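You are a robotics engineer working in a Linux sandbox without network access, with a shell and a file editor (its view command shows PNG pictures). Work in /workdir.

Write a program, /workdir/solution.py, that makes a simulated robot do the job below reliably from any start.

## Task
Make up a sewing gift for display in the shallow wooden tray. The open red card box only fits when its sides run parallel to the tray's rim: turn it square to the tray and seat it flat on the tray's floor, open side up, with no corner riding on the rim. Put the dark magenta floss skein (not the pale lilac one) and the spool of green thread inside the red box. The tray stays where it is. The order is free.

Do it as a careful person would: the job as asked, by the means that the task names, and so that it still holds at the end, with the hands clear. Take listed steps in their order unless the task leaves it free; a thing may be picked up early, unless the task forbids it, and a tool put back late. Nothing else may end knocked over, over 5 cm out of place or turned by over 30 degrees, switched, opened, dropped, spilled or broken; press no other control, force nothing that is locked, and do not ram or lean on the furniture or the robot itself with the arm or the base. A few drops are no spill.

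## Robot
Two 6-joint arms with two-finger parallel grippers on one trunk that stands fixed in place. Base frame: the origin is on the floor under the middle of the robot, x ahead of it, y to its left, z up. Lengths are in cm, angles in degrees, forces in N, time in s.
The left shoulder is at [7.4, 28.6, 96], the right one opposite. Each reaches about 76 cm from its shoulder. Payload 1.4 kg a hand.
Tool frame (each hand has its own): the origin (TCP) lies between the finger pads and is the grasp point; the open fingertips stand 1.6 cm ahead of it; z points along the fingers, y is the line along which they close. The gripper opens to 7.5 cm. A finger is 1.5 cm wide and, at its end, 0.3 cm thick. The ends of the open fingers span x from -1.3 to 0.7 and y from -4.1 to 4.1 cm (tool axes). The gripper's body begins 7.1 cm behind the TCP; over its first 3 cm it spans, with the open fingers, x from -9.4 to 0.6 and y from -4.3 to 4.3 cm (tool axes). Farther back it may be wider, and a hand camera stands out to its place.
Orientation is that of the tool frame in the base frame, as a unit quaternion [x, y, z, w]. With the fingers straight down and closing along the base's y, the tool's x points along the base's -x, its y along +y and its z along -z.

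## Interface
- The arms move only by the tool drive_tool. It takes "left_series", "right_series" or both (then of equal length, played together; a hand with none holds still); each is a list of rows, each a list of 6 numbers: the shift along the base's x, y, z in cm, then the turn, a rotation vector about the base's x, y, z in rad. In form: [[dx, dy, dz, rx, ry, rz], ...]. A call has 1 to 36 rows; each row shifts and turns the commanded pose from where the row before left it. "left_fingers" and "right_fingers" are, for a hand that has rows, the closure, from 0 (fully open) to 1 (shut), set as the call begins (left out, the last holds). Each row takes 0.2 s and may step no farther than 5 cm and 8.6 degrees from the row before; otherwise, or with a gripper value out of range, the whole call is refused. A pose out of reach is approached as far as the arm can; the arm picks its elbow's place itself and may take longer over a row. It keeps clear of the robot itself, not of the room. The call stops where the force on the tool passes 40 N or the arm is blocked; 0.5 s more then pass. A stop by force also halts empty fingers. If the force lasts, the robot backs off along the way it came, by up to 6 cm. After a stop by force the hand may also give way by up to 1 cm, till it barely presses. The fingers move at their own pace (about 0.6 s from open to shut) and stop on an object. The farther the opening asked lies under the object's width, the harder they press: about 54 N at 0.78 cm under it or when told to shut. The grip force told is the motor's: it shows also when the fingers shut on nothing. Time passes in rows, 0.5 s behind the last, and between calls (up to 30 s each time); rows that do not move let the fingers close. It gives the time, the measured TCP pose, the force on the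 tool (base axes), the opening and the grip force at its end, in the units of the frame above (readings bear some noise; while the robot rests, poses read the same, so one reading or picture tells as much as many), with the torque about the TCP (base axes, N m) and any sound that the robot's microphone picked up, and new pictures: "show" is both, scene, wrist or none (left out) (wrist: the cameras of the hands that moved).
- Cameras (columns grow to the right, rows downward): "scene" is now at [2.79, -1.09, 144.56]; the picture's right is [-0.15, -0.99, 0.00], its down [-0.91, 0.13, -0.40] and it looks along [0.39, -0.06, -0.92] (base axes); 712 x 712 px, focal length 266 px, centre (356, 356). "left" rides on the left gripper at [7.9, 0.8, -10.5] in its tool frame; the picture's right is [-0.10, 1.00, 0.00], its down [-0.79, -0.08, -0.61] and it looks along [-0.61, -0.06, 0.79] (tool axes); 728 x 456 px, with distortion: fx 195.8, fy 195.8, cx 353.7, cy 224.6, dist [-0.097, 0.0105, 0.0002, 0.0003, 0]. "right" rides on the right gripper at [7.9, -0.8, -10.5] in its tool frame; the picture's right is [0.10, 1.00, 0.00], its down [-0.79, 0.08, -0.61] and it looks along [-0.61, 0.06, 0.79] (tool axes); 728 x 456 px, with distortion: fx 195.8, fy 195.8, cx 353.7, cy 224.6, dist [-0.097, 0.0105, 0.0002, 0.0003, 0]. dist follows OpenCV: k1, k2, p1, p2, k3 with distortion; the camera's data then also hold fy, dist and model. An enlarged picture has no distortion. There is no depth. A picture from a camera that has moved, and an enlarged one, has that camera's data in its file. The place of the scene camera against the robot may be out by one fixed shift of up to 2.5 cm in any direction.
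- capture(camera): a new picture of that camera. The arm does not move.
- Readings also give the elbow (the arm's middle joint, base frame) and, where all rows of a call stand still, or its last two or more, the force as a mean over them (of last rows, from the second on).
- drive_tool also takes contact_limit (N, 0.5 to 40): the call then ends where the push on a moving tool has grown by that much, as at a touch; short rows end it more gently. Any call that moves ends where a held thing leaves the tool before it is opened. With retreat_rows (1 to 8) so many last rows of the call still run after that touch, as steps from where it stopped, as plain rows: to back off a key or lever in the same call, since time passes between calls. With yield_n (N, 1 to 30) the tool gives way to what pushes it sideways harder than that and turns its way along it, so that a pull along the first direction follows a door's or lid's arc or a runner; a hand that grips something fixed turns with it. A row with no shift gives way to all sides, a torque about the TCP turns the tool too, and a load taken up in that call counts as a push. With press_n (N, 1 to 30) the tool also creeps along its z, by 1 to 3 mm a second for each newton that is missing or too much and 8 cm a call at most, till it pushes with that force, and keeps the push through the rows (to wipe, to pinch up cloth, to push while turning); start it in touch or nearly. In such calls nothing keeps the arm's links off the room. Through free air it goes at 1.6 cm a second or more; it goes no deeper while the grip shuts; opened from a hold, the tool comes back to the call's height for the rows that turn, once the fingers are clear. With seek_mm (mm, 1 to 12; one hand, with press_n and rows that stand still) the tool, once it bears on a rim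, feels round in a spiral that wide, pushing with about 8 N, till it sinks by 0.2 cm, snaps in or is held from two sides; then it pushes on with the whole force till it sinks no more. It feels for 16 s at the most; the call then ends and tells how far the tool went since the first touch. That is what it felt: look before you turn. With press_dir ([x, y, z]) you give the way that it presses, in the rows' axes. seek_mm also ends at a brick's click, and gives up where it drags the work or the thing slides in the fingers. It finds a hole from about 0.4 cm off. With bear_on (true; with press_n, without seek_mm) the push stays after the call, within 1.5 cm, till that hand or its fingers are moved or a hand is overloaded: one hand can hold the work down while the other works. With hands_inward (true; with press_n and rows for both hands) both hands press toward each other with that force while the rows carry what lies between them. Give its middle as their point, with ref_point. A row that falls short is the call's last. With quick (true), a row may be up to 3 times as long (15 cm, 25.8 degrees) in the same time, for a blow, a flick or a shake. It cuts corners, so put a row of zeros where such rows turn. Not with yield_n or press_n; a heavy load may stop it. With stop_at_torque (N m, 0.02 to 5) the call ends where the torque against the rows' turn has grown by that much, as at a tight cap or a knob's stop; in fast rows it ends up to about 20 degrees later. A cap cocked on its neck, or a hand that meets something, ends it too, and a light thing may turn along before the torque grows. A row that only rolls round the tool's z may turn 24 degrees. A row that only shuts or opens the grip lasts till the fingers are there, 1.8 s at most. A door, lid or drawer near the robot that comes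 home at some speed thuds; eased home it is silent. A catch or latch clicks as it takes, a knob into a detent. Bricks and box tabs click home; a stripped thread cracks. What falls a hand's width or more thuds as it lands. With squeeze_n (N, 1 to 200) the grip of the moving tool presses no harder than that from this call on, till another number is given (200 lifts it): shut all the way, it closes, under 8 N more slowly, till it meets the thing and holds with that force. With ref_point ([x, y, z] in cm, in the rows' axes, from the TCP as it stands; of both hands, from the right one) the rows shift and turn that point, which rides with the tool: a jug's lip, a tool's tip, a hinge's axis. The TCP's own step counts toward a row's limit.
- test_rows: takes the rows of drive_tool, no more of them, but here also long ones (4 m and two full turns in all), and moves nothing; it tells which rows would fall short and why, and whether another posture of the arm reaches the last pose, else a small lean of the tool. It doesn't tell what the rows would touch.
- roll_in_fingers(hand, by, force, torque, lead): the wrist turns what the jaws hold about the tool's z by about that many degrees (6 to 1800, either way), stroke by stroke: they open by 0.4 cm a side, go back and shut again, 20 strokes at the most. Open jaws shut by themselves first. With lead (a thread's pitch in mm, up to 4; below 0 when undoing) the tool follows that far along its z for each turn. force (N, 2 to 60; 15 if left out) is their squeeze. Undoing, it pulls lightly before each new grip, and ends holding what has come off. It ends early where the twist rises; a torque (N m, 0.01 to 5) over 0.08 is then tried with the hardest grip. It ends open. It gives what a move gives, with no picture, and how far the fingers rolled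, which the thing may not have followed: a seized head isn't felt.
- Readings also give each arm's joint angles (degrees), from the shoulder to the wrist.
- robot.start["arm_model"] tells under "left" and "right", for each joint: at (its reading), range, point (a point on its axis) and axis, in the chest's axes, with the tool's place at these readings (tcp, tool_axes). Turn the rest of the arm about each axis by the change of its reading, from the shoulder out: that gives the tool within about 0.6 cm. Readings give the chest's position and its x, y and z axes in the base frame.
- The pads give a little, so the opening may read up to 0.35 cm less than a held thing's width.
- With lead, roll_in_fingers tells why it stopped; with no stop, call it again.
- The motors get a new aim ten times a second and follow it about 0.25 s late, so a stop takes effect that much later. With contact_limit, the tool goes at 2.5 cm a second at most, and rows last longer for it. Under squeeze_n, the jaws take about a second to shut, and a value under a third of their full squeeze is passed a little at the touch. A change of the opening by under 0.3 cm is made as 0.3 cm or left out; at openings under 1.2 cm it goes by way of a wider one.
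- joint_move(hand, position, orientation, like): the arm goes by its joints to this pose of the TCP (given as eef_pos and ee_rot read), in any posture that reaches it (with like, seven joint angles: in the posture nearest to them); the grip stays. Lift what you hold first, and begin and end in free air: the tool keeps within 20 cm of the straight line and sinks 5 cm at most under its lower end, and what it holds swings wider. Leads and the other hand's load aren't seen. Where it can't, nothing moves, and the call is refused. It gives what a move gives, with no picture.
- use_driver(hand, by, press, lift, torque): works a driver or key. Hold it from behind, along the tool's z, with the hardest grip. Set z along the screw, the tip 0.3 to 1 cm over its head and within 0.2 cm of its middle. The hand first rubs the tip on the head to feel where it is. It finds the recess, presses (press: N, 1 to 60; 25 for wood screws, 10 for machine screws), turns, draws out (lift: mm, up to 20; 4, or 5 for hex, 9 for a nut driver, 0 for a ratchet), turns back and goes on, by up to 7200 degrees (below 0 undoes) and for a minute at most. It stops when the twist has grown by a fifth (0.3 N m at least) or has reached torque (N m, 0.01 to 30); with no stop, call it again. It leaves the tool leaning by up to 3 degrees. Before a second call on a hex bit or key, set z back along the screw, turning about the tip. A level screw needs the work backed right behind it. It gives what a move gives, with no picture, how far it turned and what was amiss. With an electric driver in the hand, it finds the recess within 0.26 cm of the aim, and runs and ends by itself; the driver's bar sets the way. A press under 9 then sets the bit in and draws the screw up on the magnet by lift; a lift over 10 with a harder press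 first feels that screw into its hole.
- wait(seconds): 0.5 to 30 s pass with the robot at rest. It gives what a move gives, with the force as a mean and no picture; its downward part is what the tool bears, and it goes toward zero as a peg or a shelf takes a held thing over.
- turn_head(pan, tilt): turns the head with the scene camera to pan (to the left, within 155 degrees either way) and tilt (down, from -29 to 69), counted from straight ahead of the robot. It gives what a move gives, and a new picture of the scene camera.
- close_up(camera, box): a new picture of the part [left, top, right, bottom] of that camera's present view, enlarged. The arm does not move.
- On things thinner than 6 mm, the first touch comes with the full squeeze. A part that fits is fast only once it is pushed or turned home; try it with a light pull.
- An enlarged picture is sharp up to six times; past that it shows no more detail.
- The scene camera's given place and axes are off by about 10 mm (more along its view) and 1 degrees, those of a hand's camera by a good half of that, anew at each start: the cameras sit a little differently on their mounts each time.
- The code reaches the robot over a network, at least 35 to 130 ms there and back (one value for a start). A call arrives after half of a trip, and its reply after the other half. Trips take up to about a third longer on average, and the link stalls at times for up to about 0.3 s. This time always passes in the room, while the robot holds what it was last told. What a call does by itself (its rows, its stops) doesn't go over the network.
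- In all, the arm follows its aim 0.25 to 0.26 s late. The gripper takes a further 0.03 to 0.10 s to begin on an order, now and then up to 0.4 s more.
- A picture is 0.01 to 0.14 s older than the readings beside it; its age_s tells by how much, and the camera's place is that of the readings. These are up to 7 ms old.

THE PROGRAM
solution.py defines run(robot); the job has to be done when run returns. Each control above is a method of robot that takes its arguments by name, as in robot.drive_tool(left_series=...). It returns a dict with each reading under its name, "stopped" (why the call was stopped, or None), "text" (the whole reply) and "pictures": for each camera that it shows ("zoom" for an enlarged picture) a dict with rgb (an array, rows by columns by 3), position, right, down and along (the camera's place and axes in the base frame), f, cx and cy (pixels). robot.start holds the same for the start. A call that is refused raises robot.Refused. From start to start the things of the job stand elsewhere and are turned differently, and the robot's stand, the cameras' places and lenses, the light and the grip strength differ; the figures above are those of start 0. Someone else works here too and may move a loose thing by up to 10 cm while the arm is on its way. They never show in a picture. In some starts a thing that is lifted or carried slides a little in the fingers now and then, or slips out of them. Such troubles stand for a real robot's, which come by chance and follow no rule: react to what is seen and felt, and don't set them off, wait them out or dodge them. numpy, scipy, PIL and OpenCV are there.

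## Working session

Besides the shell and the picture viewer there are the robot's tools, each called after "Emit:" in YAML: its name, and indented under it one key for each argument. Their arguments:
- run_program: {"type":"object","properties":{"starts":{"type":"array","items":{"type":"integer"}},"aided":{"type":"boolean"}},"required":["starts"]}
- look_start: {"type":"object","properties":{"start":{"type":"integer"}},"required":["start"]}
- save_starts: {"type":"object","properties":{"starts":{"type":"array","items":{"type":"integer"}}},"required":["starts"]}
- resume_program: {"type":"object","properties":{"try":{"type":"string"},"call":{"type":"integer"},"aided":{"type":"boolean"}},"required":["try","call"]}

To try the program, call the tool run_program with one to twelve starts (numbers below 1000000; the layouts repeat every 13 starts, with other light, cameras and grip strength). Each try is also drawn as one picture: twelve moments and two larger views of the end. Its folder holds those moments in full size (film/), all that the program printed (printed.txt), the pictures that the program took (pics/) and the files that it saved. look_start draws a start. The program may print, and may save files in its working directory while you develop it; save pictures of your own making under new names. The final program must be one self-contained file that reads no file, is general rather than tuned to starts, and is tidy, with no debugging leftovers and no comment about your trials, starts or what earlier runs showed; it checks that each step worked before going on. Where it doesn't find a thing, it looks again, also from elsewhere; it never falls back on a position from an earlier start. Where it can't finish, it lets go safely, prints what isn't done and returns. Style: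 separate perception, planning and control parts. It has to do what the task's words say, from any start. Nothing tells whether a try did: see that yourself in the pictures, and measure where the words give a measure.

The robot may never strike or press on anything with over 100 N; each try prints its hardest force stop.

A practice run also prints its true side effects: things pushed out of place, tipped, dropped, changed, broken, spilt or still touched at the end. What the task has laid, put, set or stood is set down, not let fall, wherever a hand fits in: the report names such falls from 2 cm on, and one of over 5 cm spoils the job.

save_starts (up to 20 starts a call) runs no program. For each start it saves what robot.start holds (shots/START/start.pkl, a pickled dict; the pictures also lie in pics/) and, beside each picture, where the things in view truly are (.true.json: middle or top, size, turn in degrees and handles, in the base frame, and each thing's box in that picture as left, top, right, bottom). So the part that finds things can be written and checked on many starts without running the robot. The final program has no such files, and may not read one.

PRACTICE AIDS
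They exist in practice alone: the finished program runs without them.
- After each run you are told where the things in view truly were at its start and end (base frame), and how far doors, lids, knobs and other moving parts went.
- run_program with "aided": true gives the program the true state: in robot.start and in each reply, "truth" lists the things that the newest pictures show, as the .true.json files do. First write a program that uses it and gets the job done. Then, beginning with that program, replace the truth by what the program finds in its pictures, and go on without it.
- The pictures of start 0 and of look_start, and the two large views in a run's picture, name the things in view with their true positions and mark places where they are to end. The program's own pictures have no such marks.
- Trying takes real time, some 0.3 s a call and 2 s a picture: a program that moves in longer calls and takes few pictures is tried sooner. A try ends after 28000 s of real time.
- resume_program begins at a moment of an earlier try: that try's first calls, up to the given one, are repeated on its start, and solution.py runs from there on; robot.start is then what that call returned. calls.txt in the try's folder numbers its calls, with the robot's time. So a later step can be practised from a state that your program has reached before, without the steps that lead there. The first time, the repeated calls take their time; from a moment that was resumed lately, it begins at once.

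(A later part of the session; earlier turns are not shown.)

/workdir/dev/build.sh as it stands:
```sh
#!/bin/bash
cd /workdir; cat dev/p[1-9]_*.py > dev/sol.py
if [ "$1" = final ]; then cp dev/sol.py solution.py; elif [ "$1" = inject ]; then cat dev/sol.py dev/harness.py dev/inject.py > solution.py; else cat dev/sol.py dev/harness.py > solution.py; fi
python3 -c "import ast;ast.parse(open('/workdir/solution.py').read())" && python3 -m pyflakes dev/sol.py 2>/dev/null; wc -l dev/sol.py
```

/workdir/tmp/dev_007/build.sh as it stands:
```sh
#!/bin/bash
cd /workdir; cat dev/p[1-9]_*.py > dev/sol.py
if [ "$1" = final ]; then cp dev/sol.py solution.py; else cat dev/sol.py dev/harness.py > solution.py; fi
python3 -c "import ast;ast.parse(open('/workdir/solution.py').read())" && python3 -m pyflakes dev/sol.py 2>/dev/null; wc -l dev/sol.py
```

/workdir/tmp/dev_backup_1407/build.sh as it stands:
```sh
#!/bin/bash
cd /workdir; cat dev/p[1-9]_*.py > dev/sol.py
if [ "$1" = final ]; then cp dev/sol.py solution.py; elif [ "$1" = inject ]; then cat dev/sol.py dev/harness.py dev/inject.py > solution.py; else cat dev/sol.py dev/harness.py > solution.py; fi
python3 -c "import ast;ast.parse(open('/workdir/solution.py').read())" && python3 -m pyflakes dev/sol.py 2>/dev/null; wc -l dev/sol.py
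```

View /workdir/tmp/a.png

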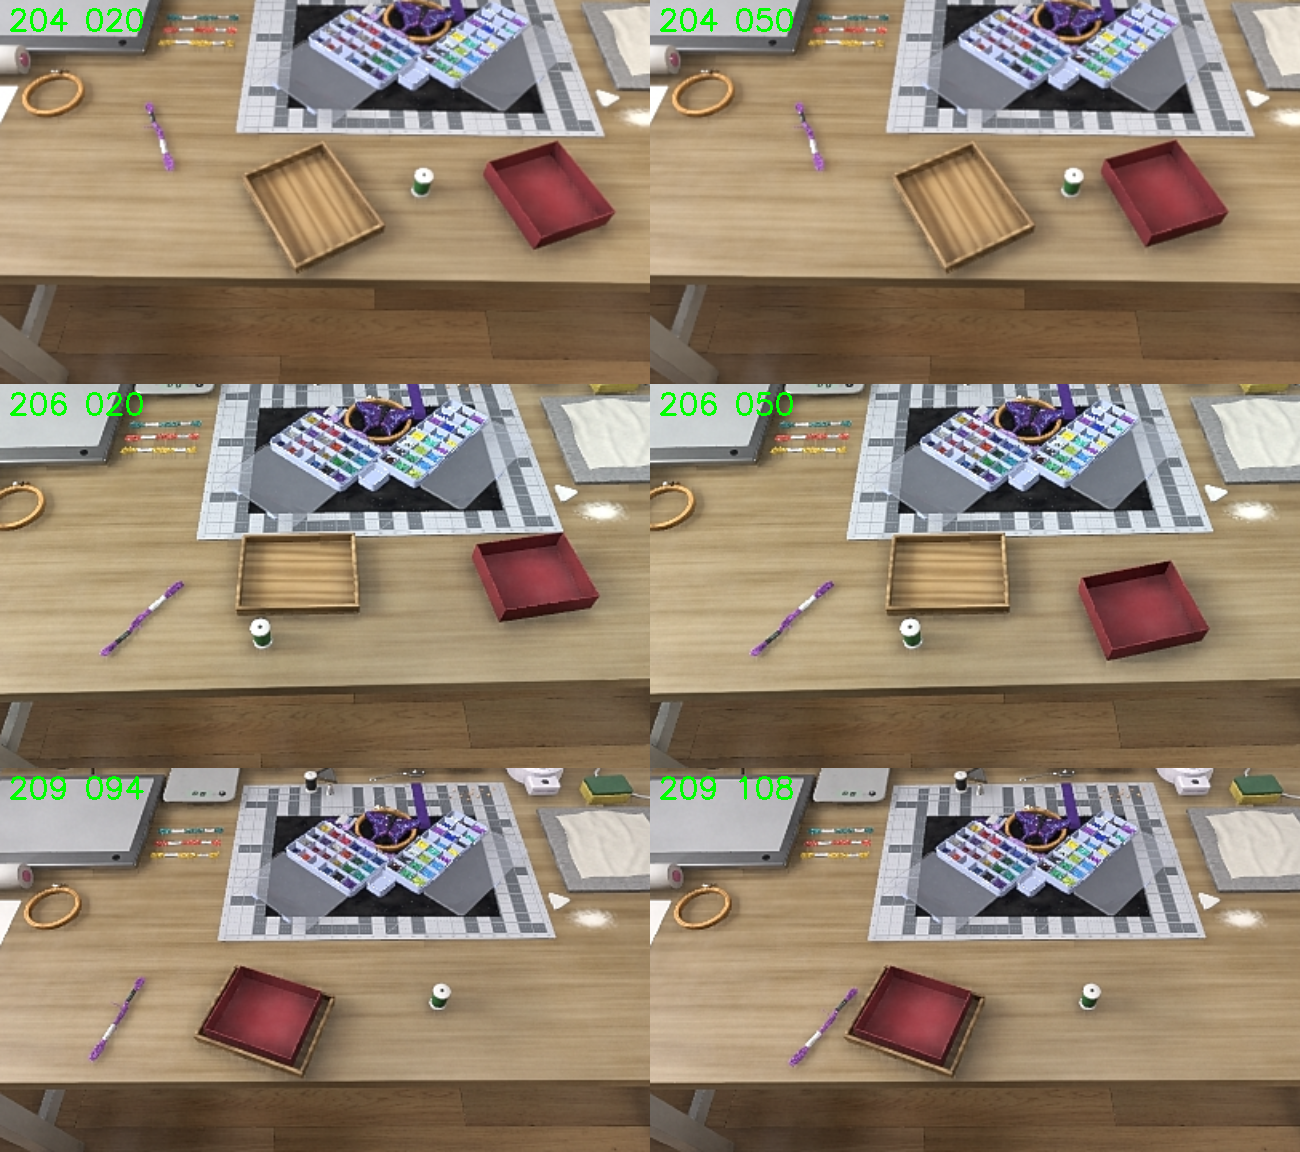

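Emit:
run_program:
  starts: [5001,17342,28813,40404,77777,123456,234567,345679,456781,567892,678903,987654]

```text
start 5001: the program ran to its end; ended at 373 s after 152 calls; force stops 0; side effects: none; picture: runs/024_start5001/film.png
truly, at the start (base frame, cm): red gift box middle [53.5, -33.2, 77.7], turned -159.0 degrees; floss tray top [51.5, 3.3, 76.3], turned -150.0 degrees; magenta floss skein middle [65.7, 29.7, 76.7], turned 69.0 degrees; red gift box top [53.5, -33.2, 76.1], turned -159.0 degrees; thread spool middle [54.7, -14.0, 78.1], turned 36.0 degrees; floss tray middle [51.5, 3.3, 77.1], turned -150.0 degrees
truly, at the end (base frame, cm): red gift box middle [53.7, -33.4, 77.7], turned -159.0 degrees; floss tray top [51.5, 3.3, 76.3], turned -150.0 degrees; magenta floss skein middle [53.7, -33.4, 76.8], turned 28.0 degrees; red gift box top [53.7, -33.4, 76.1], turned -159.0 degrees; thread spool middle [51.1, -38.1, 78.3], turned 42.0 degrees
truly, parts that move: cut bead organiser lid turns from 0 (shut) to 180 (open) degrees: 180 at the start, 180 to 180 on the way, 180 at the end; seed bead organiser lid turns from 0 (shut) to 180 (open) degrees: 180 at the start, 180 to 180 on the way, 180 at the end; lint roller drum turns from 0 (shut) to 360 (open) degrees: -0 at the start, -0 to -0 on the way, -0 at the end
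Trouble with the box: no hand can take the box to its place. Looking again.
Trouble with the box: no hand can take the box to its place. Looking again.
Trouble with the box: no hand can take the box to its place. Looking again.
Trouble with the box: no hand can take the box to its place. Looking again.
Trouble with the box: no hand can take the box to its place. Looking again.
Trouble with the skein: the skein is no longer where it was. Looking again.
Not done: the red box is not seated in the tray.

start 17342: the program ran to its end; ended at 281 s after 166 calls; force stops 0; side effects: none; picture: runs/024_start17342/film.png
truly, at the start (base frame, cm): red gift box middle [45.9, -28.7, 77.7], turned -78.0 degrees; floss tray top [53.5, -1.0, 76.3], turned -90.0 degrees; magenta floss skein middle [48.7, 22.9, 76.7], turned 6.0 degrees; red gift box top [45.9, -28.7, 76.1], turned -78.0 degrees; thread spool middle [42.7, -16.0, 78.1], turned 58.0 degrees; floss tray middle [53.5, -1.0, 77.1], turned -90.0 degrees
truly, at the end (base frame, cm): red gift box middle [53.5, -0.6, 78.1], turned -90.0 degrees; floss tray top [53.5, -1.0, 76.3], turned -90.0 degrees; magenta floss skein middle [54.0, -0.6, 77.2], turned -3.0 degrees; red gift box top [53.5, -0.6, 76.5], turned -90.0 degrees; thread spool middle [50.6, -3.9, 78.7], turned 58.0 degrees
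truly, parts that move: seed bead organiser lid turns from 0 (shut) to 180 (open) degrees: 180 at the start, 180 to 180 on the way, 180 at the end; lint roller drum turns from 0 (shut) to 360 (open) degrees: -0 at the start, -0 to -0 on the way, -0 at the end; cut bead organiser lid turns from 0 (shut) to 180 (open) degrees: 180 at the start, 180 to 180 on the way, 180 at the end; light box power button slides from 0 (shut) to 2 (open) mm: -0 at the start, -0 to -0 on the way, -0 at the end; small hoop thumbscrew turns from 0 (shut) to 1440 (open) degrees: 0 at the start, 0 to 0 on the way, 0 at the end
Trouble with the box: the box does not show where it was. Looking again.
Done: the box is seated in the tray, with the skein and the spool in it.

start 28813: the program ran to its end; ended at 231 s after 136 calls; force stops 0; side effects: none; picture: runs/024_start28813/film.png
truly, at the start (base frame, cm): red gift box middle [47.0, -30.6, 77.7], turned 23.0 degrees; floss tray top [52.8, 4.2, 76.3], turned -92.0 degrees; magenta floss skein middle [54.0, 36.7, 76.7], turned 58.0 degrees; red gift box top [47.0, -30.6, 76.1], turned 23.0 degrees; thread spool middle [36.3, -17.2, 78.1], turned 79.0 degrees; floss tray middle [52.8, 4.2, 77.1], turned -92.0 degrees; order card middle [39.5, -77.5, 76.0], turned -93.0 degrees
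truly, at the end (base frame, cm): red gift box middle [52.9, 4.3, 78.1], turned 88.0 degrees; floss tray top [52.8, 4.2, 76.3], turned -92.0 degrees; magenta floss skein middle [52.9, 4.2, 77.2], turned -5.0 degrees; red gift box top [52.9, 4.3, 76.5], turned 88.0 degrees; thread spool middle [50.4, 1.2, 78.7], turned 76.0 degrees; order card middle [39.5, -77.5, 76.0], turned -93.0 degrees
truly, parts that move: seed bead organiser lid turns from 0 (shut) to 180 (open) degrees: 180 at the start, 180 to 180 on the way, 180 at the end; lint roller drum turns from 0 (shut) to 360 (open) degrees: -0 at the start, -0 to -0 on the way, -0 at the end; cut bead organiser lid turns from 0 (shut) to 180 (open) degrees: 180 at the start, 180 to 180 on the way, 180 at the end; spray bottle trigger turns from 0 (shut) to 20 (open) degrees: -0 at the start, -0 to -0 on the way, -0 at the end; light box power button slides from 0 (shut) to 2 (open) mm: -0 at the start, -0 to -0 on the way, -0 at the end
Done: the box is seated in the tray, with the skein and the spool in it.

start 40404: the program ran to its end; ended at 231 s after 140 calls; force stops 0; side effects: none; picture: runs/024_start40404/film.png
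truly, at the start (base frame, cm): red gift box middle [45.9, -28.7, 77.7], turned -78.0 degrees; floss tray top [53.5, -1.0, 76.3], turned -90.0 degrees; magenta floss skein middle [48.7, 22.9, 76.7], turned 6.0 degrees; red gift box top [45.9, -28.7, 76.1], turned -78.0 degrees; thread spool middle [42.7, -16.0, 78.1], turned 58.0 degrees; floss tray middle [53.5, -1.0, 77.1], turned -90.0 degrees; order card middle [39.5, -82.5, 76.0], turned -93.0 degrees
truly, at the end (base frame, cm): red gift box middle [53.7, -1.1, 78.1], turned -90.0 degrees; floss tray top [53.5, -1.0, 76.3], turned -90.0 degrees; magenta floss skein middle [54.2, -1.0, 77.2], turned -5.0 degrees; red gift box top [53.7, -1.1, 76.5], turned -90.0 degrees; thread spool middle [50.6, -4.8, 78.7], turned 58.0 degrees
truly, parts that move: seed bead organiser lid turns from 0 (shut) to 180 (open) degrees: 180 at the start, 180 to 180 on the way, 180 at the end; lint roller drum turns from 0 (shut) to 360 (open) degrees: -0 at the start, -0 to -0 on the way, -0 at the end; cut bead organiser lid turns from 0 (shut) to 180 (open) degrees: 180 at the start, 180 to 180 on the way, 180 at the end; spray bottle trigger turns from 0 (shut) to 20 (open) degrees: -0 at the start, -0 to -0 on the way, -0 at the end; light box power button slides from 0 (shut) to 2 (open) mm: -0 at the start, -0 to -0 on the way, -0 at the end; small hoop thumbscrew turns from 0 (shut) to 1440 (open) degrees: 0 at the start, 0 to 0 on the way, 0 at the end
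Done: the box is seated in the tray, with the skein and the spool in it.

start 77777: the program ran to its end; ended at 256 s after 154 calls; force stops 0; side effects: none; picture: runs/024_start77777/film.png
truly, at the start (base frame, cm): red gift box middle [51.4, -33.3, 77.7], turned -82.0 degrees; floss tray top [53.5, 4.0, 76.3], turned -90.0 degrees; magenta floss skein middle [46.1, 27.9, 76.7], turned -173.0 degrees; red gift box top [51.4, -33.3, 76.1], turned -82.0 degrees; thread spool middle [41.5, 9.2, 78.1], turned -92.0 degrees; floss tray middle [53.5, 4.0, 77.1], turned -90.0 degrees; order card middle [39.5, -77.5, 76.0], turned -93.0 degrees
truly, at the end (base frame, cm): red gift box middle [53.5, 4.2, 78.1], turned -92.0 degrees; floss tray top [53.3, 4.0, 76.3], turned -91.0 degrees; magenta floss skein middle [53.8, 4.2, 77.2], turned 173.0 degrees; red gift box top [53.5, 4.2, 76.5], turned -92.0 degrees; thread spool middle [49.3, 4.8, 78.7], turned -95.0 degrees; order card middle [39.5, -77.5, 76.0], turned -93.0 degrees
truly, parts that move: seed bead organiser lid turns from 0 (shut) to 180 (open) degrees: 180 at the start, 180 to 180 on the way, 180 at the end; lint roller drum turns from 0 (shut) to 360 (open) degrees: -0 at the start, -0 to -0 on the way, -0 at the end; cut bead organiser lid turns from 0 (shut) to 180 (open) degrees: 180 at the start, 180 to 180 on the way, 180 at the end; spray bottle trigger turns from 0 (shut) to 20 (open) degrees: -0 at the start, -0 to -0 on the way, -0 at the end; light box power button slides from 0 (shut) to 2 (open) mm: -0 at the start, -0 to -0 on the way, -0 at the end; small hoop thumbscrew turns from 0 (shut) to 1440 (open) degrees: 0 at the start, 0 to 0 on the way,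 0 at the end
Trouble with the box: the box does not show where it was. Looking again.
Done: the box is seated in the tray, with the skein and the spool in it.

start 123456: the program ran to its end; ended at 274 s after 167 calls; force stops 0; side effects: none; picture: runs/024_start123456/film.png
truly, at the start (base frame, cm): red gift box middle [45.9, -26.8, 77.7], turned -34.0 degrees; floss tray top [53.5, -1.0, 76.3], turned -90.0 degrees; magenta floss skein middle [49.4, 31.6, 76.7], turned -32.0 degrees; red gift box top [45.9, -26.8, 76.1], turned -34.0 degrees; thread spool middle [42.0, 3.2, 78.1], turned -137.0 degrees; floss tray middle [53.5, -1.0, 77.1], turned -90.0 degrees; order card middle [39.5, -82.5, 76.0], turned -93.0 degrees
truly, at the end (base frame, cm): red gift box middle [53.9, -1.2, 78.1], turned -90.0 degrees; floss tray top [53.5, -1.0, 76.3], turned -90.0 degrees; magenta floss skein middle [53.7, -1.6, 77.2], turned -5.0 degrees; red gift box top [53.9, -1.2, 76.5], turned -90.0 degrees; thread spool middle [50.4, -4.6, 78.7], turned -136.0 degrees
truly, parts that move: seed bead organiser lid turns from 0 (shut) to 180 (open) degrees: 180 at the start, 180 to 180 on the way, 180 at the end; lint roller drum turns from 0 (shut) to 360 (open) degrees: -0 at the start, -0 to -0 on the way, -0 at the end; cut bead organiser lid turns from 0 (shut) to 180 (open) degrees: 180 at the start, 180 to 180 on the way, 180 at the end; spray bottle trigger turns from 0 (shut) to 20 (open) degrees: -0 at the start, -0 to -0 on the way, -0 at the end; light box power button slides from 0 (shut) to 2 (open) mm: -0 at the start, -0 to -0 on the way, -0 at the end
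Trouble with the skein: the skein does not show where it was. Looking again.
Done: the box is seated in the tray, with the skein and the spool in it.

start 234567: the program ran to its end; ended at 273 s after 162 calls; force stops 0; side effects: none; picture: runs/024_start234567/film.png
truly, at the start (base frame, cm): red gift box middle [45.9, -26.8, 77.7], turned -34.0 degrees; floss tray top [53.5, -1.0, 76.3], turned -90.0 degrees; magenta floss skein middle [49.4, 31.6, 76.7], turned -32.0 degrees; red gift box top [45.9, -26.8, 76.1], turned -34.0 degrees; thread spool middle [42.0, 3.2, 78.1], turned -137.0 degrees; floss tray middle [53.5, -1.0, 77.1], turned -90.0 degrees
truly, at the end (base frame, cm): red gift box middle [53.5, -1.4, 78.1], turned -90.0 degrees; floss tray top [53.5, -1.0, 76.3], turned -90.0 degrees; magenta floss skein middle [54.1, -1.3, 77.2], turned -2.0 degrees; red gift box top [53.5, -1.4, 76.5], turned -90.0 degrees; thread spool middle [50.5, -5.1, 78.7], turned -138.0 degrees
truly, parts that move: seed bead organiser lid turns from 0 (shut) to 180 (open) degrees: 180 at the start, 180 to 180 on the way, 180 at the end; lint roller drum turns from 0 (shut) to 360 (open) degrees: -0 at the start, -0 to -0 on the way, -0 at the end; cut bead organiser lid turns from 0 (shut) to 180 (open) degrees: 180 at the start, 180 to 180 on the way, 180 at the end; light box power button slides from 0 (shut) to 2 (open) mm: -0 at the start, -0 to -0 on the way, -0 at the end
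Trouble with the box: the box does not show where it was. Looking again.
Done: the box is seated in the tray, with the skein and the spool in it.

start 345679: the program ran to its end; ended at 278 s after 157 calls; force stops 0; side effects: none; picture: runs/024_start345679/film.png
truly, at the start (base frame, cm): red gift box middle [53.5, -33.2, 77.7], turned -159.0 degrees; floss tray top [51.5, 3.3, 76.3], turned -150.0 degrees; magenta floss skein middle [65.7, 29.7, 76.7], turned 69.0 degrees; red gift box top [53.5, -33.2, 76.1], turned -159.0 degrees; thread spool middle [54.7, -14.0, 78.1], turned 36.0 degrees; floss tray middle [51.5, 3.3, 77.1], turned -150.0 degrees
truly, at the end (base frame, cm): red gift box middle [52.2, 3.3, 78.1], turned -150.0 degrees; floss tray top [51.6, 3.2, 76.3], turned -150.0 degrees; magenta floss skein middle [52.7, 3.5, 77.2], turned 35.0 degrees; red gift box top [52.2, 3.3, 76.5], turned -150.0 degrees; thread spool middle [49.5, -1.1, 78.7], turned 34.0 degrees
truly, parts that move: cut bead organiser lid turns from 0 (shut) to 180 (open) degrees: 180 at the start, 180 to 180 on the way, 180 at the end; seed bead organiser lid turns from 0 (shut) to 180 (open) degrees: 180 at the start, 180 to 180 on the way, 180 at the end; light box power button slides from 0 (shut) to 2 (open) mm: -0 at the start, -0 to -0 on the way, -0 at the end; small hoop thumbscrew turns from 0 (shut) to 1440 (open) degrees: 0 at the start, 0 to 0 on the way, 0 at the end; lint roller drum turns from 0 (shut) to 360 (open) degrees: -0 at the start, -0 to -0 on the way, -0 at the end
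Trouble with the spool: the spool does not show where it was. Looking again.
Done: the box is seated in the tray, with the skein and the spool in it.

start 456781: the program ran to its end; ended at 250 s after 154 calls; force stops 0; side effects: none; picture: runs/024_start456781/film.png
truly, at the start (base frame, cm): red gift box middle [45.9, -28.7, 77.7], turned -78.0 degrees; floss tray top [53.5, -1.0, 76.3], turned -90.0 degrees; magenta floss skein middle [48.7, 22.9, 76.7], turned 6.0 degrees; red gift box top [45.9, -28.7, 76.1], turned -78.0 degrees; thread spool middle [42.7, -16.0, 78.1], turned 58.0 degrees; floss tray middle [53.5, -1.0, 77.1], turned -90.0 degrees
truly, at the end (base frame, cm): red gift box middle [53.6, -0.7, 78.1], turned -90.0 degrees; floss tray top [53.5, -1.0, 76.3], turned -90.0 degrees; magenta floss skein middle [53.7, -1.1, 77.2], turned -5.0 degrees; red gift box top [53.6, -0.7, 76.5], turned -90.0 degrees; thread spool middle [50.3, -4.2, 78.7], turned 57.0 degrees
truly, parts that move: seed bead organiser lid turns from 0 (shut) to 180 (open) degrees: 180 at the start, 180 to 180 on the way, 180 at the end; lint roller drum turns from 0 (shut) to 360 (open) degrees: -0 at the start, -0 to -0 on the way, -0 at the end; cut bead organiser lid turns from 0 (shut) to 180 (open) degrees: 180 at the start, 180 to 180 on the way, 180 at the end; light box power button slides from 0 (shut) to 2 (open) mm: -0 at the start, -0 to -0 on the way, -0 at the end; small hoop thumbscrew turns from 0 (shut) to 1440 (open) degrees: 0 at the start, 0 to 0 on the way, 0 at the end
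Trouble with the box: the box is no longer where it was. Looking again.
Done: the box is seated in the tray, with the skein and the spool in it.

start 567892: the program ran to its end; ended at 237 s after 142 calls; force stops 0; side effects: none; picture: runs/024_start567892/film.png
truly, at the start (base frame, cm): red gift box middle [45.9, -28.7, 77.7], turned -78.0 degrees; floss tray top [53.5, -1.0, 76.3], turned -90.0 degrees; magenta floss skein middle [48.7, 22.9, 76.7], turned 6.0 degrees; red gift box top [45.9, -28.7, 76.1], turned -78.0 degrees; thread spool middle [42.7, -16.0, 78.1], turned 58.0 degrees; floss tray middle [53.5, -1.0, 77.1], turned -90.0 degrees
truly, at the end (base frame, cm): red gift box middle [53.8, -0.9, 78.1], turned -89.0 degrees; floss tray top [53.5, -1.0, 76.3], turned -90.0 degrees; magenta floss skein middle [54.2, -1.0, 77.2], turned -4.0 degrees; red gift box top [53.8, -0.9, 76.5], turned -89.0 degrees; thread spool middle [50.7, -4.5, 78.7], turned 58.0 degrees
truly, parts that move: seed bead organiser lid turns from 0 (shut) to 180 (open) degrees: 180 at the start, 180 to 180 on the way, 180 at the end; lint roller drum turns from 0 (shut) to 360 (open) degrees: -0 at the start, -0 to -0 on the way, -0 at the end; cut bead organiser lid turns from 0 (shut) to 180 (open) degrees: 180 at the start, 180 to 180 on the way, 180 at the end; light box power button slides from 0 (shut) to 2 (open) mm: -0 at the start, -0 to -0 on the way, -0 at the end; small hoop thumbscrew turns from 0 (shut) to 1440 (open) degrees: 0 at the start, 0 to 0 on the way, 0 at the end
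Done: the box is seated in the tray, with the skein and the spool in it.

start 678903: the program ran to its end; ended at 526 s after 319 calls; force stops 0; side effects: none; picture: runs/024_start678903/film.png
truly, at the start (base frame, cm): red gift box middle [47.6, -22.4, 77.7], turned 40.0 degrees; floss tray top [55.8, 3.6, 76.3], turned 1.0 degrees; magenta floss skein middle [47.7, 29.4, 76.7], turned -112.0 degrees; red gift box top [47.6, -22.4, 76.1], turned 40.0 degrees; thread spool middle [40.7, 6.0, 78.1], turned -21.0 degrees; floss tray middle [55.8, 3.6, 77.1], turned 1.0 degrees; order card middle [44.5, -72.5, 76.0], turned -93.0 degrees
truly, at the end (base frame, cm): red gift box middle [56.2, 1.0, 78.1], turned -173.0 degrees; floss tray top [55.7, 1.3, 76.3], turned 7.0 degrees; magenta floss skein middle [56.5, 0.9, 77.2], turned -170.0 degrees; red gift box top [56.2, 1.0, 76.5], turned -173.0 degrees; thread spool middle [52.8, -2.6, 78.7], turned -14.0 degrees; order card middle [44.5, -72.5, 76.0], turned -93.0 degrees
truly, parts that move: seed bead organiser lid turns from 0 (shut) to 180 (open) degrees: 180 at the start, 180 to 180 on the way, 180 at the end; cut bead organiser lid turns from 0 (shut) to 180 (open) degrees: 180 at the start, 180 to 180 on the way, 180 at the end; spray bottle trigger turns from 0 (shut) to 20 (open) degrees: -0 at the start, -0 to -0 on the way, -0 at the end
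Trouble with the box: the box does not show where it was. Looking again.
Trouble with the box: the box does not go down into the tray. Looking again.
Done: the box is seated in the tray, with the skein and the spool in it.

start 987654: the program ran to its end; ended at 246 s after 142 calls; force stops 0; side effects: none; picture: runs/024_start987654/film.png
truly, at the start (base frame, cm): red gift box middle [47.0, -30.6, 77.7], turned 23.0 degrees; floss tray top [52.8, 4.2, 76.3], turned -92.0 degrees; magenta floss skein middle [54.0, 36.7, 76.7], turned 58.0 degrees; red gift box top [47.0, -30.6, 76.1], turned 23.0 degrees; thread spool middle [36.3, -17.2, 78.1], turned 79.0 degrees; floss tray middle [52.8, 4.2, 77.1], turned -92.0 degrees; order card middle [39.5, -77.5, 76.0], turned -93.0 degrees; brown gift box lid middle [52.5, -78.0, 79.0], turned -90.0 degrees
truly, at the end (base frame, cm): red gift box middle [53.0, 4.2, 78.1], turned 88.0 degrees; floss tray top [52.8, 4.2, 76.3], turned -93.0 degrees; magenta floss skein middle [53.3, 4.0, 77.2], turned 92.0 degrees; red gift box top [53.0, 4.2, 76.5], turned 88.0 degrees; thread spool middle [50.6, 7.5, 78.7], turned 92.0 degrees; order card middle [39.5, -77.5, 76.0], turned -93.0 degrees
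truly, parts that move: seed bead organiser lid turns from 0 (shut) to 180 (open) degrees: 180 at the start, 180 to 180 on the way, 180 at the end; lint roller drum turns from 0 (shut) to 360 (open) degrees: -0 at the start, -0 to -0 on the way, -0 at the end; cut bead organiser lid turns from 0 (shut) to 180 (open) degrees: 180 at the start, 180 to 180 on the way, 180 at the end; spray bottle trigger turns from 0 (shut) to 20 (open) degrees: -0 at the start, -0 to -0 on the way, -0 at the end; light box power button slides from 0 (shut) to 2 (open) mm: -0 at the start, -0 to -0 on the way, -0 at the end
Done: the box is seated in the tray, with the skein and the spool in it.
```

```bash
cd /workdir; cp solution.py tmp/solution_v1.py; dev/build.sh; cat dev/replay.py | head -60
```

```text
1696 dev/sol.py
"""Offline replay: python3 dev/replay.py runs/X last_call [cols width fit_index...]"""
import os; os.environ['OMP_NUM_THREADS']='1'
import sys,pickle,cv2,numpy as np,importlib,inspect
sys.path.insert(0,'/workdir/dev')
from mont import mont
from viz import draw
np.set_printoptions(precision=2,suppress=True,linewidth=200)
class Stop(BaseException): pass
def load(run):
    return pickle.load(open(run+'/log.pkl','rb'))
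def dec(r):
    r=dict(r); r['pictures']={k:{**p,'rgb':cv2.imdecode(p['rgb'],1)} for k,p in r['pictures'].items()}; return r
class Replay:
    class Refused(Exception): pass
    def __init__(s,L,last): s.L,s.n,s.last=L,0,last; s.start=dec(L[0][2])
    def __getattr__(s,name):
        def call(**a):
            s.n+=1
            if s.n>s.last or s.n>=len(s.L): raise Stop('end')
            if s.L[s.n][0]!=name: raise Stop('diverged at %d: %s vs %s'%(s.n,name,s.L[s.n][0]))
            return dec(s.L[s.n][2])
        return call
def replay(run,last,S=None,quiet=False):
    S=S or importlib.import_module('sol'); R=Replay(load(run),last); fits=[]
    orig=S.fit_outline
    def fo(view,of,guess,doubt,search=None):
        f=orig(view,of,guess,doubt,search)
        st=[x.function for x in inspect.stack()[1:4]]
        import copy
        v=copy.copy(view); v.pose=view.pose.copy()
        fits.append((R.n,v,of,guess,f,st))
        if not quiet: print('  fit',len(fits)-1,'#%d'%R.n,'<'.join(st),f.matched,round(f.share,2),S.step_of(S.inverse(guess)@f.pose))
        return f
    S.fit_outline=fo
    try: S.run(R)
    except Stop as e: print(e)
    S.fit_outline=orig
    return S,R,fits
def show(S,fits,idx,cols,w,crop=40):
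    ims=[]
    for i in idx:
        n,v,of,g,f,st=fits[i]
        ims.append(draw(S,v,[(of,g,(255,200,0)),(of,f.pose,(0,255,0))],3,crop))
    mont(ims,'/workdir/tmp/a.png',cols,w)
if __name__=='__main__':
    S,R,fits=replay(sys.argv[1],int(sys.argv[2]))
    if len(sys.argv)>3: show(S,fits,[int(i) for i in sys.argv[5:]],int(sys.argv[3]),int(sys.argv[4]))
```

Emit:
run_program:
  starts: [5001,678903]
  aided: true

```text
start 5001: the program ran to its end; ended at 308 s after 148 calls; force stops 0; side effects: none; picture: runs/025_start5001/film.png
truly, at the start (base frame, cm): red gift box middle [53.5, -33.2, 77.7], turned -159.0 degrees; floss tray top [51.5, 3.3, 76.3], turned -150.0 degrees; magenta floss skein middle [65.7, 29.7, 76.7], turned 69.0 degrees; red gift box top [53.5, -33.2, 76.1], turned -159.0 degrees; thread spool middle [54.7, -14.0, 78.1], turned 36.0 degrees; floss tray middle [51.5, 3.3, 77.1], turned -150.0 degrees
truly, at the end (base frame, cm): red gift box middle [53.7, -33.4, 77.7], turned -158.0 degrees; floss tray top [51.5, 3.3, 76.3], turned -150.0 degrees; magenta floss skein middle [53.9, -33.6, 76.8], turned 28.0 degrees; red gift box top [53.7, -33.4, 76.1], turned -158.0 degrees; thread spool middle [51.0, -38.2, 78.3], turned 43.0 degrees
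truly, parts that move: cut bead organiser lid turns from 0 (shut) to 180 (open) degrees: 180 at the start, 180 to 180 on the way, 180 at the end; seed bead organiser lid turns from 0 (shut) to 180 (open) degrees: 180 at the start, 180 to 180 on the way, 180 at the end; lint roller drum turns from 0 (shut) to 360 (open) degrees: -0 at the start, -0 to -0 on the way, -0 at the end
Trouble with the box: no hand can take the box to its place. Looking again.
Trouble with the box: no hand can take the box to its place. Looking again.
Trouble with the box: no hand can take the box to its place. Looking again.
Trouble with the box: no hand can take the box to its place. Looking again.
Trouble with the box: no hand can take the box to its place. Looking again.
Not done: the red box is not seated in the tray.

start 678903: the program ran to its end; ended at 417 s after 262 calls; force stops 0; side effects: none; picture: runs/025_start678903/film.png
truly, at the start (base frame, cm): red gift box middle [47.6, -22.4, 77.7], turned 40.0 degrees; floss tray top [55.8, 3.6, 76.3], turned 1.0 degrees; magenta floss skein middle [47.7, 29.4, 76.7], turned -112.0 degrees; red gift box top [47.6, -22.4, 76.1], turned 40.0 degrees; thread spool middle [40.7, 6.0, 78.1], turned -21.0 degrees; floss tray middle [55.8, 3.6, 77.1], turned 1.0 degrees; order card middle [44.5, -72.5, 76.0], turned -93.0 degrees
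truly, at the end (base frame, cm): red gift box middle [56.6, 3.3, 78.1], turned -179.0 degrees; floss tray top [56.0, 3.3, 76.3], turned 1.0 degrees; magenta floss skein middle [56.8, 3.7, 77.2], turned -173.0 degrees; red gift box top [56.6, 3.3, 76.5], turned -179.0 degrees; thread spool middle [52.0, 3.6, 78.7], turned -20.0 degrees; order card middle [44.5, -72.5, 76.0], turned -93.0 degrees
truly, parts that move: seed bead organiser lid turns from 0 (shut) to 180 (open) degrees: 180 at the start, 180 to 180 on the way, 180 at the end; cut bead organiser lid turns from 0 (shut) to 180 (open) degrees: 180 at the start, 180 to 180 on the way, 180 at the end; spray bottle trigger turns from 0 (shut) to 20 (open) degrees: -0 at the start, -0 to -0 on the way, -0 at the end
Trouble with the box: the box does not go down into the tray. Looking again.
Done: the box is seated in the tray, with the skein and the spool in it.
```

View /workdir/runs/024_start678903/film.png

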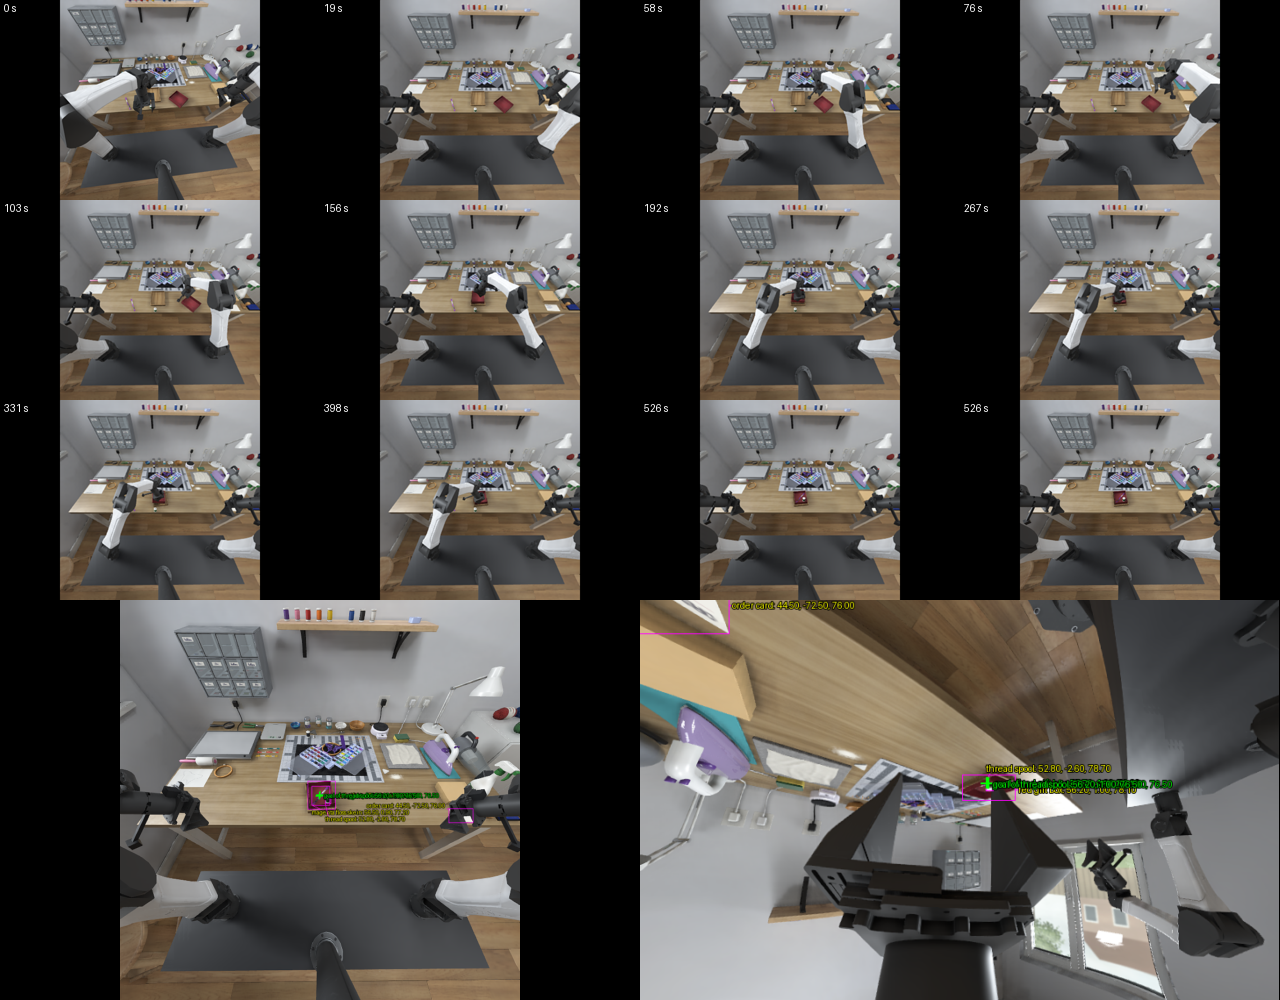

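```bash
cd /workdir; grep -v '^      #' runs/025_start5001/trace.txt | cut -c1-240 | head -14; echo; grep -v '^      #' runs/025_start678903/trace.txt | cut -c1-240 | head -110
```

```text
scene 77.21 tray[54.22  3.48 77.21  0.    0.   29.61] box[ 56.01 -33.1   77.16   0.01  -0.    21.05] skein[68.57 30.03 77.21  0.    0.   24.31] spool[ 57.28 -13.87  77.18  -0.27  -0.3   -0.  ] ['box', 'skein', 'spool']
Trouble with the box: no hand can take the box to its place. Looking again.
scene 77.21 tray[54.22  3.48 77.21  0.    0.   29.61] box[ 55.96 -33.09  77.21   0.     0.    21.04] skein[68.56 30.02 77.21  0.    0.   24.27] spool[ 57.27 -13.87  77.19  -0.27  -0.34  -0.  ] ['box', 'skein', 'spool']
Trouble with the box: no hand can take the box to its place. Looking again.
scene 77.21 tray[54.22  3.48 77.21  0.    0.   29.61] box[ 55.96 -33.09  77.21  -0.     0.01  21.04] skein[68.56 30.02 77.21  0.    0.   24.26] spool[ 57.27 -13.86  77.19  -0.26  -0.35  -0.  ] ['box', 'skein', 'spool']
Trouble with the box: no hand can take the box to its place. Looking again.
scene 77.21 tray[54.22  3.48 77.21  0.    0.   29.61] box[ 55.96 -33.09  77.21  -0.     0.01  21.04] skein[68.56 30.02 77.21  0.    0.   24.28] spool[ 57.27 -13.86  77.19  -0.26  -0.35  -0.  ] ['box', 'skein', 'spool']
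Trouble with the box: no hand can take the box to its place. Looking again.
scene 77.21 tray[54.22  3.48 77.21  0.    0.   29.61] box[ 55.96 -33.09  77.21  -0.     0.01  21.04] skein[68.53 30.01 77.21  0.    0.   24.27] spool[ 57.27 -13.87  77.19  -0.28  -0.33  -0.  ] ['box', 'skein', 'spool']
Trouble with the box: no hand can take the box to its place. Looking again.
scene 77.21 tray[54.22  3.48 77.21  0.    0.   29.6 ] box[ 55.96 -33.09  77.21  -0.    -0.    21.04] skein[68.56 30.02 77.21  0.    0.   24.27] spool[ 57.27 -13.86  77.19  -0.26  -0.34  -0.  ] ['box', 'skein', 'spool']
plan skein left 5.4 [ -2.77   0.21   1.17  -3.99 144.53 -12.64]
errors left [3.   0.53 0.23] [ 0.18  1.79 -4.06] cam [-0.02  0.69 -0.73]
plan skein left 2.1 [ -1.67   0.22   1.24  -3.5  149.5  -13.08]

scene 76.12 tray[55.69  2.12 76.12  0.    0.    0.81] box[ 47.47 -23.96  76.14   0.     0.02  40.28] skein[  47.53   28.09   76.12   -0.     -0.   -155.94] spool[40.57  4.45 76.09 -0.06 -0.45  0.  ] ['box', 'skein', 'spool']
plan box right 1.8 [  7.42   2.55   2.81 113.44 113.44 -25.15]
errors right [ 0.06 -1.88 -0.4 ] [-0.51  2.37  2.57] cam [-0.11  0.18 -0.48]
plan box right 1.8 [  7.42   2.55   2.81 113.44 113.44 -25.15]
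   held box [  -0.92   -7.44    3.48 -112.66 -113.86   25.38] at [ 47.5  -23.86  80.74   0.11  -0.13  39.76]
   held box [  -0.89   -7.52    3.43 -112.9  -113.7    25.67] at [  55.9     2.92   81.01    0.06   -1.1  -179.45]
   tray fit 49 0.70 [55.85  2.4  76.12 -0.01  0.    1.12]
   held box [  -0.84   -7.5     3.45 -112.8  -113.85   25.49] at [  56.02    3.14   80.13   -0.45   13.64 -178.52]
   tray fit 54 0.79 [56.18  2.15 76.1   0.01  0.02  0.87]
   held box [  -0.88   -7.5     3.42 -112.77 -113.75   25.48] at [  56.61    3.09   78.4     0.31   14.   -178.4 ]
   tray fit 46 0.63 [56.06  2.41 76.11  0.    0.04  1.37]
   held box [  -0.86   -7.51    3.43 -112.86 -113.79   25.47] at [  56.37    2.35   78.2    -0.14   14.21 -178.19]
   tray fit 43 0.70 [56.27  2.17 76.11  0.01  0.08  1.1 ]
   held box [  -0.87   -7.49    3.45 -112.83 -113.76   25.58] at [  56.58    2.07   77.75   -0.45    9.36 -178.78]
   tray fit 43 0.67 [56.05  2.37 76.11  0.04  0.11  1.24]
   held box [  -0.89   -7.49    3.43 -112.85 -113.68   25.58] at [  56.38    2.36   77.34    0.09    4.53 -178.66]
   tray fit 44 0.79 [56.06  2.49 76.11  0.04  0.14  1.19]
   relax [-0.1   1.23  0.81 -1.03 -0.17  0.11] touch_down
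   held box [  -0.88   -7.51    3.43 -112.9  -113.72   25.56] at [  56.36    2.46   76.71    0.      0.34 -178.84]
   tray fit 41 0.66 [56.13  2.36 76.11  0.06  0.17  1.03]
scene 76.12 tray[55.64  2.1  76.12  0.    0.    0.84] box[56.12  2.27 76.73  0.14  0.24  0.72] skein[  47.54   28.09   76.12   -0.     -0.   -155.94] spool[40.56  4.44 76.09 -0.15 -0.52  0.  ] ['skein', 'spool']
plan skein left 1.0 [   0.44   -0.23    1.33 -167.55   -2.58   29.54]
errors left [-0.14 -1.31 -0.4 ] [ 0.89  2.01 -1.15] cam [-0.27 -0.3  -0.11]
plan skein left 0.7 [   0.55   -0.      1.31 -175.73    0.     38.96]
   relax [ 0.05  1.36 -0.09 -0.95 -0.29 -0.08] touch_down
   held skein [  -0.04   -0.24    1.46 -175.04   -3.41   39.01] at [  47.64   27.88   83.24    0.35    0.31 -157.25]
   held skein [  -0.07   -0.31    1.48 -174.9    -4.32   38.98] at [ 56.53   2.44  83.48  -3.24 -12.83 140.09]
   held skein [  -0.17   -0.21    1.52 -174.87   -4.49   38.97] at [ 56.09   2.38  80.8   -3.59 -12.15 140.03]
   relax [-0.1   0.67  0.21  0.97  0.16  0.15] touch_down
scene 76.12 tray[55.67  2.11 76.12  0.    0.    0.86] box[55.48  2.01 77.63 -0.05  1.26  0.82] skein[ 57.36   2.19  76.52  -3.79   1.39 139.75] spool[40.55  4.46 76.09 -0.02 -0.48  0.  ] ['box', 'spool']
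plan box left 1.1 [ -7.42   0.44   2.85 116.4  116.4  -20.53]
errors left [-0.4  -1.09  0.6 ] [ 1.7   2.89 -1.41] cam [-0.27 -0.3  -0.11]
plan box left 1.1 [ -7.42   0.44   2.85 116.4  116.4  -20.53]
   held box [   0.68    7.48    2.52 -116.74 -115.97   21.11] at [55.37  2.32 80.85  0.28  1.59  1.14]
   held box [   0.71    7.44    2.51 -116.7  -115.98   21.11] at [55.57  1.17 80.79  0.16  0.22  0.78]
   tray fit 38 0.67 [54.65  1.68 76.12  0.03  0.    0.89]
   held box [   0.66    7.42    2.57 -116.73 -116.     21.3 ] at [55.04  0.95 80.19 -8.68 -0.34  1.03]
   tray fit 58 0.73 [54.31  1.61 76.14  0.06  0.    0.82]
   relax [ 0.09  1.43  1.26 -0.48  0.05  0.69] place
   held box [   0.71    7.45    2.57 -116.94 -115.81   21.49] at [54.93  0.67 78.93 -9.44 -0.92  1.07]
   tray fit 57 0.73 [54.22  1.38 76.16  0.1   0.01  0.77]
   relax [0.31 1.26 0.89 2.28 1.04 0.6 ] place
   held box [   0.69    7.46    2.55 -116.78 -115.85   21.48] at [ 54.97   0.81  79.07 -10.04  -1.44   0.14]
   tray fit 57 0.72 [54.3   1.55 76.17  0.12  0.02  0.95]
   relax [0.01 2.23 0.9  1.55 3.63 0.48] place
   held box [   0.68    7.45    2.56 -116.95 -115.84   21.45] at [54.97  0.82 78.86 -7.85 -0.9   0.36]
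   tray fit 60 0.77 [54.19  1.38 76.18  0.14  0.03  0.78]
   relax [-0.5   3.4   2.69 -1.06  3.58  0.44] place
   held box [   0.53    7.44    2.63 -118.83 -117.94   18.06] at [55.06  0.61 78.81 -8.3  -0.83  0.64]
   tray fit 57 0.73 [54.22  1.35 76.19  0.16  0.04  0.98]
   relax [-0.05  2.31  1.03  0.9   2.34  0.36] touch_down
   held box [   0.53    7.42    2.6  -118.62 -118.05   17.7 ] at [55.11  0.55 79.6  -1.96 -1.24  0.73]
   tray fit 46 0.58 [54.24  1.57 76.19  0.18  0.04  1.23]
   held box [   0.53    7.42    2.58 -118.83 -117.88   17.73] at [55.16  0.77 82.22 -1.9  -1.28  1.25]
   tray fit 59 0.70 [54.41  1.88 76.2   0.21  0.05  1.44]
   held box [   0.52    7.46    2.62 -118.85 -118.     17.88] at [54.72  1.07 80.23 -8.97 -0.24  1.41]
   tray fit 47 0.69 [54.42  1.63 76.21  0.25  0.06  1.16]
   relax [-0.12  1.65  0.54 -1.96 -0.03  0.27] place
   held box [   0.48    7.45    2.67 -119.07 -118.08   17.82] at [54.83  0.87 78.78 -9.05 -0.4   1.6 ]
   tray fit 57 0.74 [54.37  1.34 76.2   0.24  0.07  1.1 ]
   relax [0.13 1.02 1.04 0.35 0.77 0.39] place
   held box [   0.53    7.44    2.6  -118.71 -118.09   17.76] at [54.93  1.13 78.92 -9.45 -0.52  0.58]
   tray fit 58 0.76 [54.46  1.53 76.19  0.23  0.09  1.3 ]
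   relax [-0.2   2.04  1.77 -0.55  3.01 -0.27] place
   held box [   0.5     7.48    2.57 -118.84 -118.14   17.87] at [55.1   1.2  78.86 -7.4  -0.52  1.19]
   tray fit 61 0.80 [54.32  1.24 76.19  0.23  0.09  1.17]
   relax [-0.67  3.6   3.13 -2.19  2.05 -0.44] place
   held box [   0.28    7.51    2.73 -121.78 -120.33   14.3 ] at [55.29  0.85 78.77 -8.16 -1.08  1.64]
   tray fit 54 0.71 [54.34  1.19 76.19  0.22  0.1   1.59]
   relax [-0.17  2.08  1.73  0.08  0.75 -0.11] touch_down
   held box [   0.29    7.49    2.72 -121.69 -120.4    14.4 ] at [55.34  0.76 79.7  -0.73 -1.51  1.64]
   tray fit 55 0.71 [54.33  1.41 76.18  0.23  0.11  1.84]
   held box [   0.31    7.43    2.64 -121.04 -120.25   13.91] at [55.46  0.75 82.68 -0.7  -1.25  1.12]
   tray fit 54 0.78 [54.43  1.51 76.18  0.23  0.11  1.64]
   held box [   0.31    7.41    2.64 -121.03 -120.33   13.75] at [54.77  0.62 80.34 -8.93 -0.15  1.36]
   tray fit 56 0.71 [54.45  1.51 76.19  0.27  0.12  1.73]
   relax [-0.2   1.57  0.94 -1.35 -0.13  0.25] place
   held box [   0.33    7.44    2.7  -121.1  -120.41   13.85] at [55.1   0.72 78.95 -9.15 -0.71  1.83]
   tray fit 55 0.71 [54.49  1.51 76.2   0.31  0.12  1.85]
   relax [0.24 1.5  0.44 1.3  0.02 0.19] place
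   held box [   0.33    7.46    2.7  -121.44 -120.41   13.95] at [55.17  1.21 78.92 -8.99 -1.56  1.94]
   tray fit 64 0.84 [54.52  1.41 76.2   0.31  0.13  1.87]
   relax [ 0.17  1.3   1.22 -0.21  0.47  0.05] place
   held box [   0.33    7.46    2.68 -121.47 -120.38   14.04] at [55.09  1.68 78.43 -5.98 -0.35  1.92]
   tray fit 49 0.66 [54.52  1.57 76.21  0.34  0.14  2.  ]
   relax [ 0.03  2.25  0.26  0.35 -0.02 -0.07] place
   held box [   0.29    7.45    2.67 -121.4  -120.26   14.23] at [55.18  1.88 78.38 -3.1  -1.46  1.98]
   tray fit 49 0.72 [54.55  1.55 76.21  0.38  0.14  2.11]
   relax [-0.19  1.03  0.31 -0.49  0.13 -0.23] touch_down
   held box [   0.32    7.43    2.68 -121.46 -120.26   14.24] at [55.04  1.66 77.83  0.06 -0.23  2.11]
   tray fit 49 0.69 [54.36  1.37 76.22  0.42  0.14  1.89]
   held box [   0.34    7.45    2.66 -121.27 -120.34   14.32] at [55.17  1.48 80.55 -0.01 -0.54  2.1 ]
   tray fit 52 0.68 [54.39  1.4  76.22  0.44  0.15  1.36]
   still holds True
   relax [-0.03  1.12  0.41 -2.01 -0.35  0.1 ] touch_down
Trouble with the box: the box does not go down into the tray. Looking again.
scene 76.12 tray[55.82  1.85 76.12  0.    0.    1.6 ] box[56.2   1.8  76.74  0.07  0.25  1.57] skein[ 57.58   2.11  76.12   0.     0.   142.36] spool[40.57  4.44 76.09 -0.13 -0.49  0.  ] ['spool']
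plan spool left 0.2 [ -0.55   0.     2.51  -0.   155.    -0.  ]
errors left [-0.07 -1.16 -0.49] [ 1.25  2.02 -1.18] cam [-0.27 -0.3  -0.11]
plan spool left 0.1 [ -0.38   0.22   2.55  41.55 155.05  -7.33]
   held spool [   0.28   -0.07    2.49  -41.9  -155.25    7.82] at [40.78  3.66 81.52 -0.18 -0.63 -0.03]
   held spool [   0.31   -0.04    2.4   -41.9  -155.25    7.82] at [51.91  1.76 82.1   0.29  0.07  1.75]
   held spool [   0.11   -0.05    2.82  -41.9  -155.26    7.82] at [52.05  1.69 80.59  0.09  0.32  1.66]
   relax [-0.12  0.19  0.18 -0.42  0.13 -0.12] touch_down
scene 76.12 tray[55.83  1.84 76.12  0.    0.    1.6 ] box[56.24  1.8  76.71  0.16  0.23  1.61] skein[ 57.65   2.08  76.12   0.     0.   142.27] spool[51.65  2.19 76.85  0.18 -0.13  0.  ] []
Done: the box is seated in the tray, with the skein and the spool in it.
cpu 49.342440371
```

```bash
cd /workdir; cat dev/tr.py; cat dev/show.py; cat dev/audit.py
```

```text
# truth of box in tray over a range of calls
import sys,pickle,numpy as np
np.set_printoptions(precision=2,suppress=True)
L=pickle.load(open(sys.argv[1]+'/log.pkl','rb')); last=None
for n in range(int(sys.argv[2]),int(sys.argv[3])):
    T={t['name']:t for t in L[n][2].get('truth',[]) if 'centre' in t}
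    s=' '.join('%s %s y%s t%s'%(k.split()[-1],T[k]['centre'],T[k]['yaw'],T[k]['tilt']) for k in sorted(T) if k.split()[-1] in sys.argv[4:])
    if s!=last: print(n,s)
    last=s
import sys,pickle,cv2,numpy as np; sys.path.insert(0,'/workdir/dev')
from mont import mont
L=pickle.load(open(sys.argv[1]+'/log.pkl','rb')); ims=[]
cols=int(sys.argv[2]); w=int(sys.argv[3])
for n in sys.argv[4:]:
    n,*crop=n.split(':')
    for k,p in L[int(n)][2]['pictures'].items():
        im=cv2.imdecode(p['rgb'],1)[:,:,::-1].copy()
        if crop: a,b,c,d=map(int,crop[0].split(',')); im=im[b:d,a:c].copy()
        im=cv2.resize(im,None,fx=w/im.shape[1],fy=w/im.shape[1],interpolation=cv2.INTER_CUBIC)
        cv2.putText(im,n,(4,16),0,0.6,(0,255,0),1); ims.append(im)
mont(ims,'/workdir/tmp/a.png',cols,w)
# troubles against truth
import sys,glob,re,pickle,numpy as np
for d in sorted(glob.glob('/workdir/runs/%s_*'%sys.argv[1]),key=lambda d:int(re.search(r'start(\d+)',d).group(1))):
    L=pickle.load(open(d+'/log.pkl','rb')); n=0; ev=[]
    for l in open(d+'/trace.txt'):
        m=re.match(r'\s+#(\d+)',l)
        if m: n=int(m.group(1))
        if l.startswith(('Trouble','Traceback','Not done')): ev.append((n,l.strip()[:200]))
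    pos={}; held=False; w={'left':7.5,'right':7.5}
    for n,(name,a,r) in enumerate(L):
        for s in w: w[s]=r.get(s+'_grip_force',w[s] if n else 0)
        if name=='drive_tool' and max(w.values())>5: held=True; pos={k:v for k,v in pos.items() if k=='floss tray'}
        for t in r.get('truth',[]):
            if 'centre' not in t or t['name'][:3] not in('red','flo','mag','thr') or max(w.values())>5: continue
            p=np.array(t['centre']); o=pos.get(t['name'])
            if o is not None and np.linalg.norm(p-o)>0.35: ev.append((n,'  %s moved %s y%s t%s'%(t['name'],(p-o).round(1),t['yaw'],t['tilt'])))
            if o is None or np.linalg.norm(p-o)>0.35: pos[t['name']]=p
    F=max(np.linalg.norm(r[s+'_contact_force']) for _,_,r in L for s in w if s+'_contact_force' in r)
    print(d.split('/')[-1],'maxF %.0f'%F,' | '.join('#%d %s'%e for e in sorted(ev)))
```

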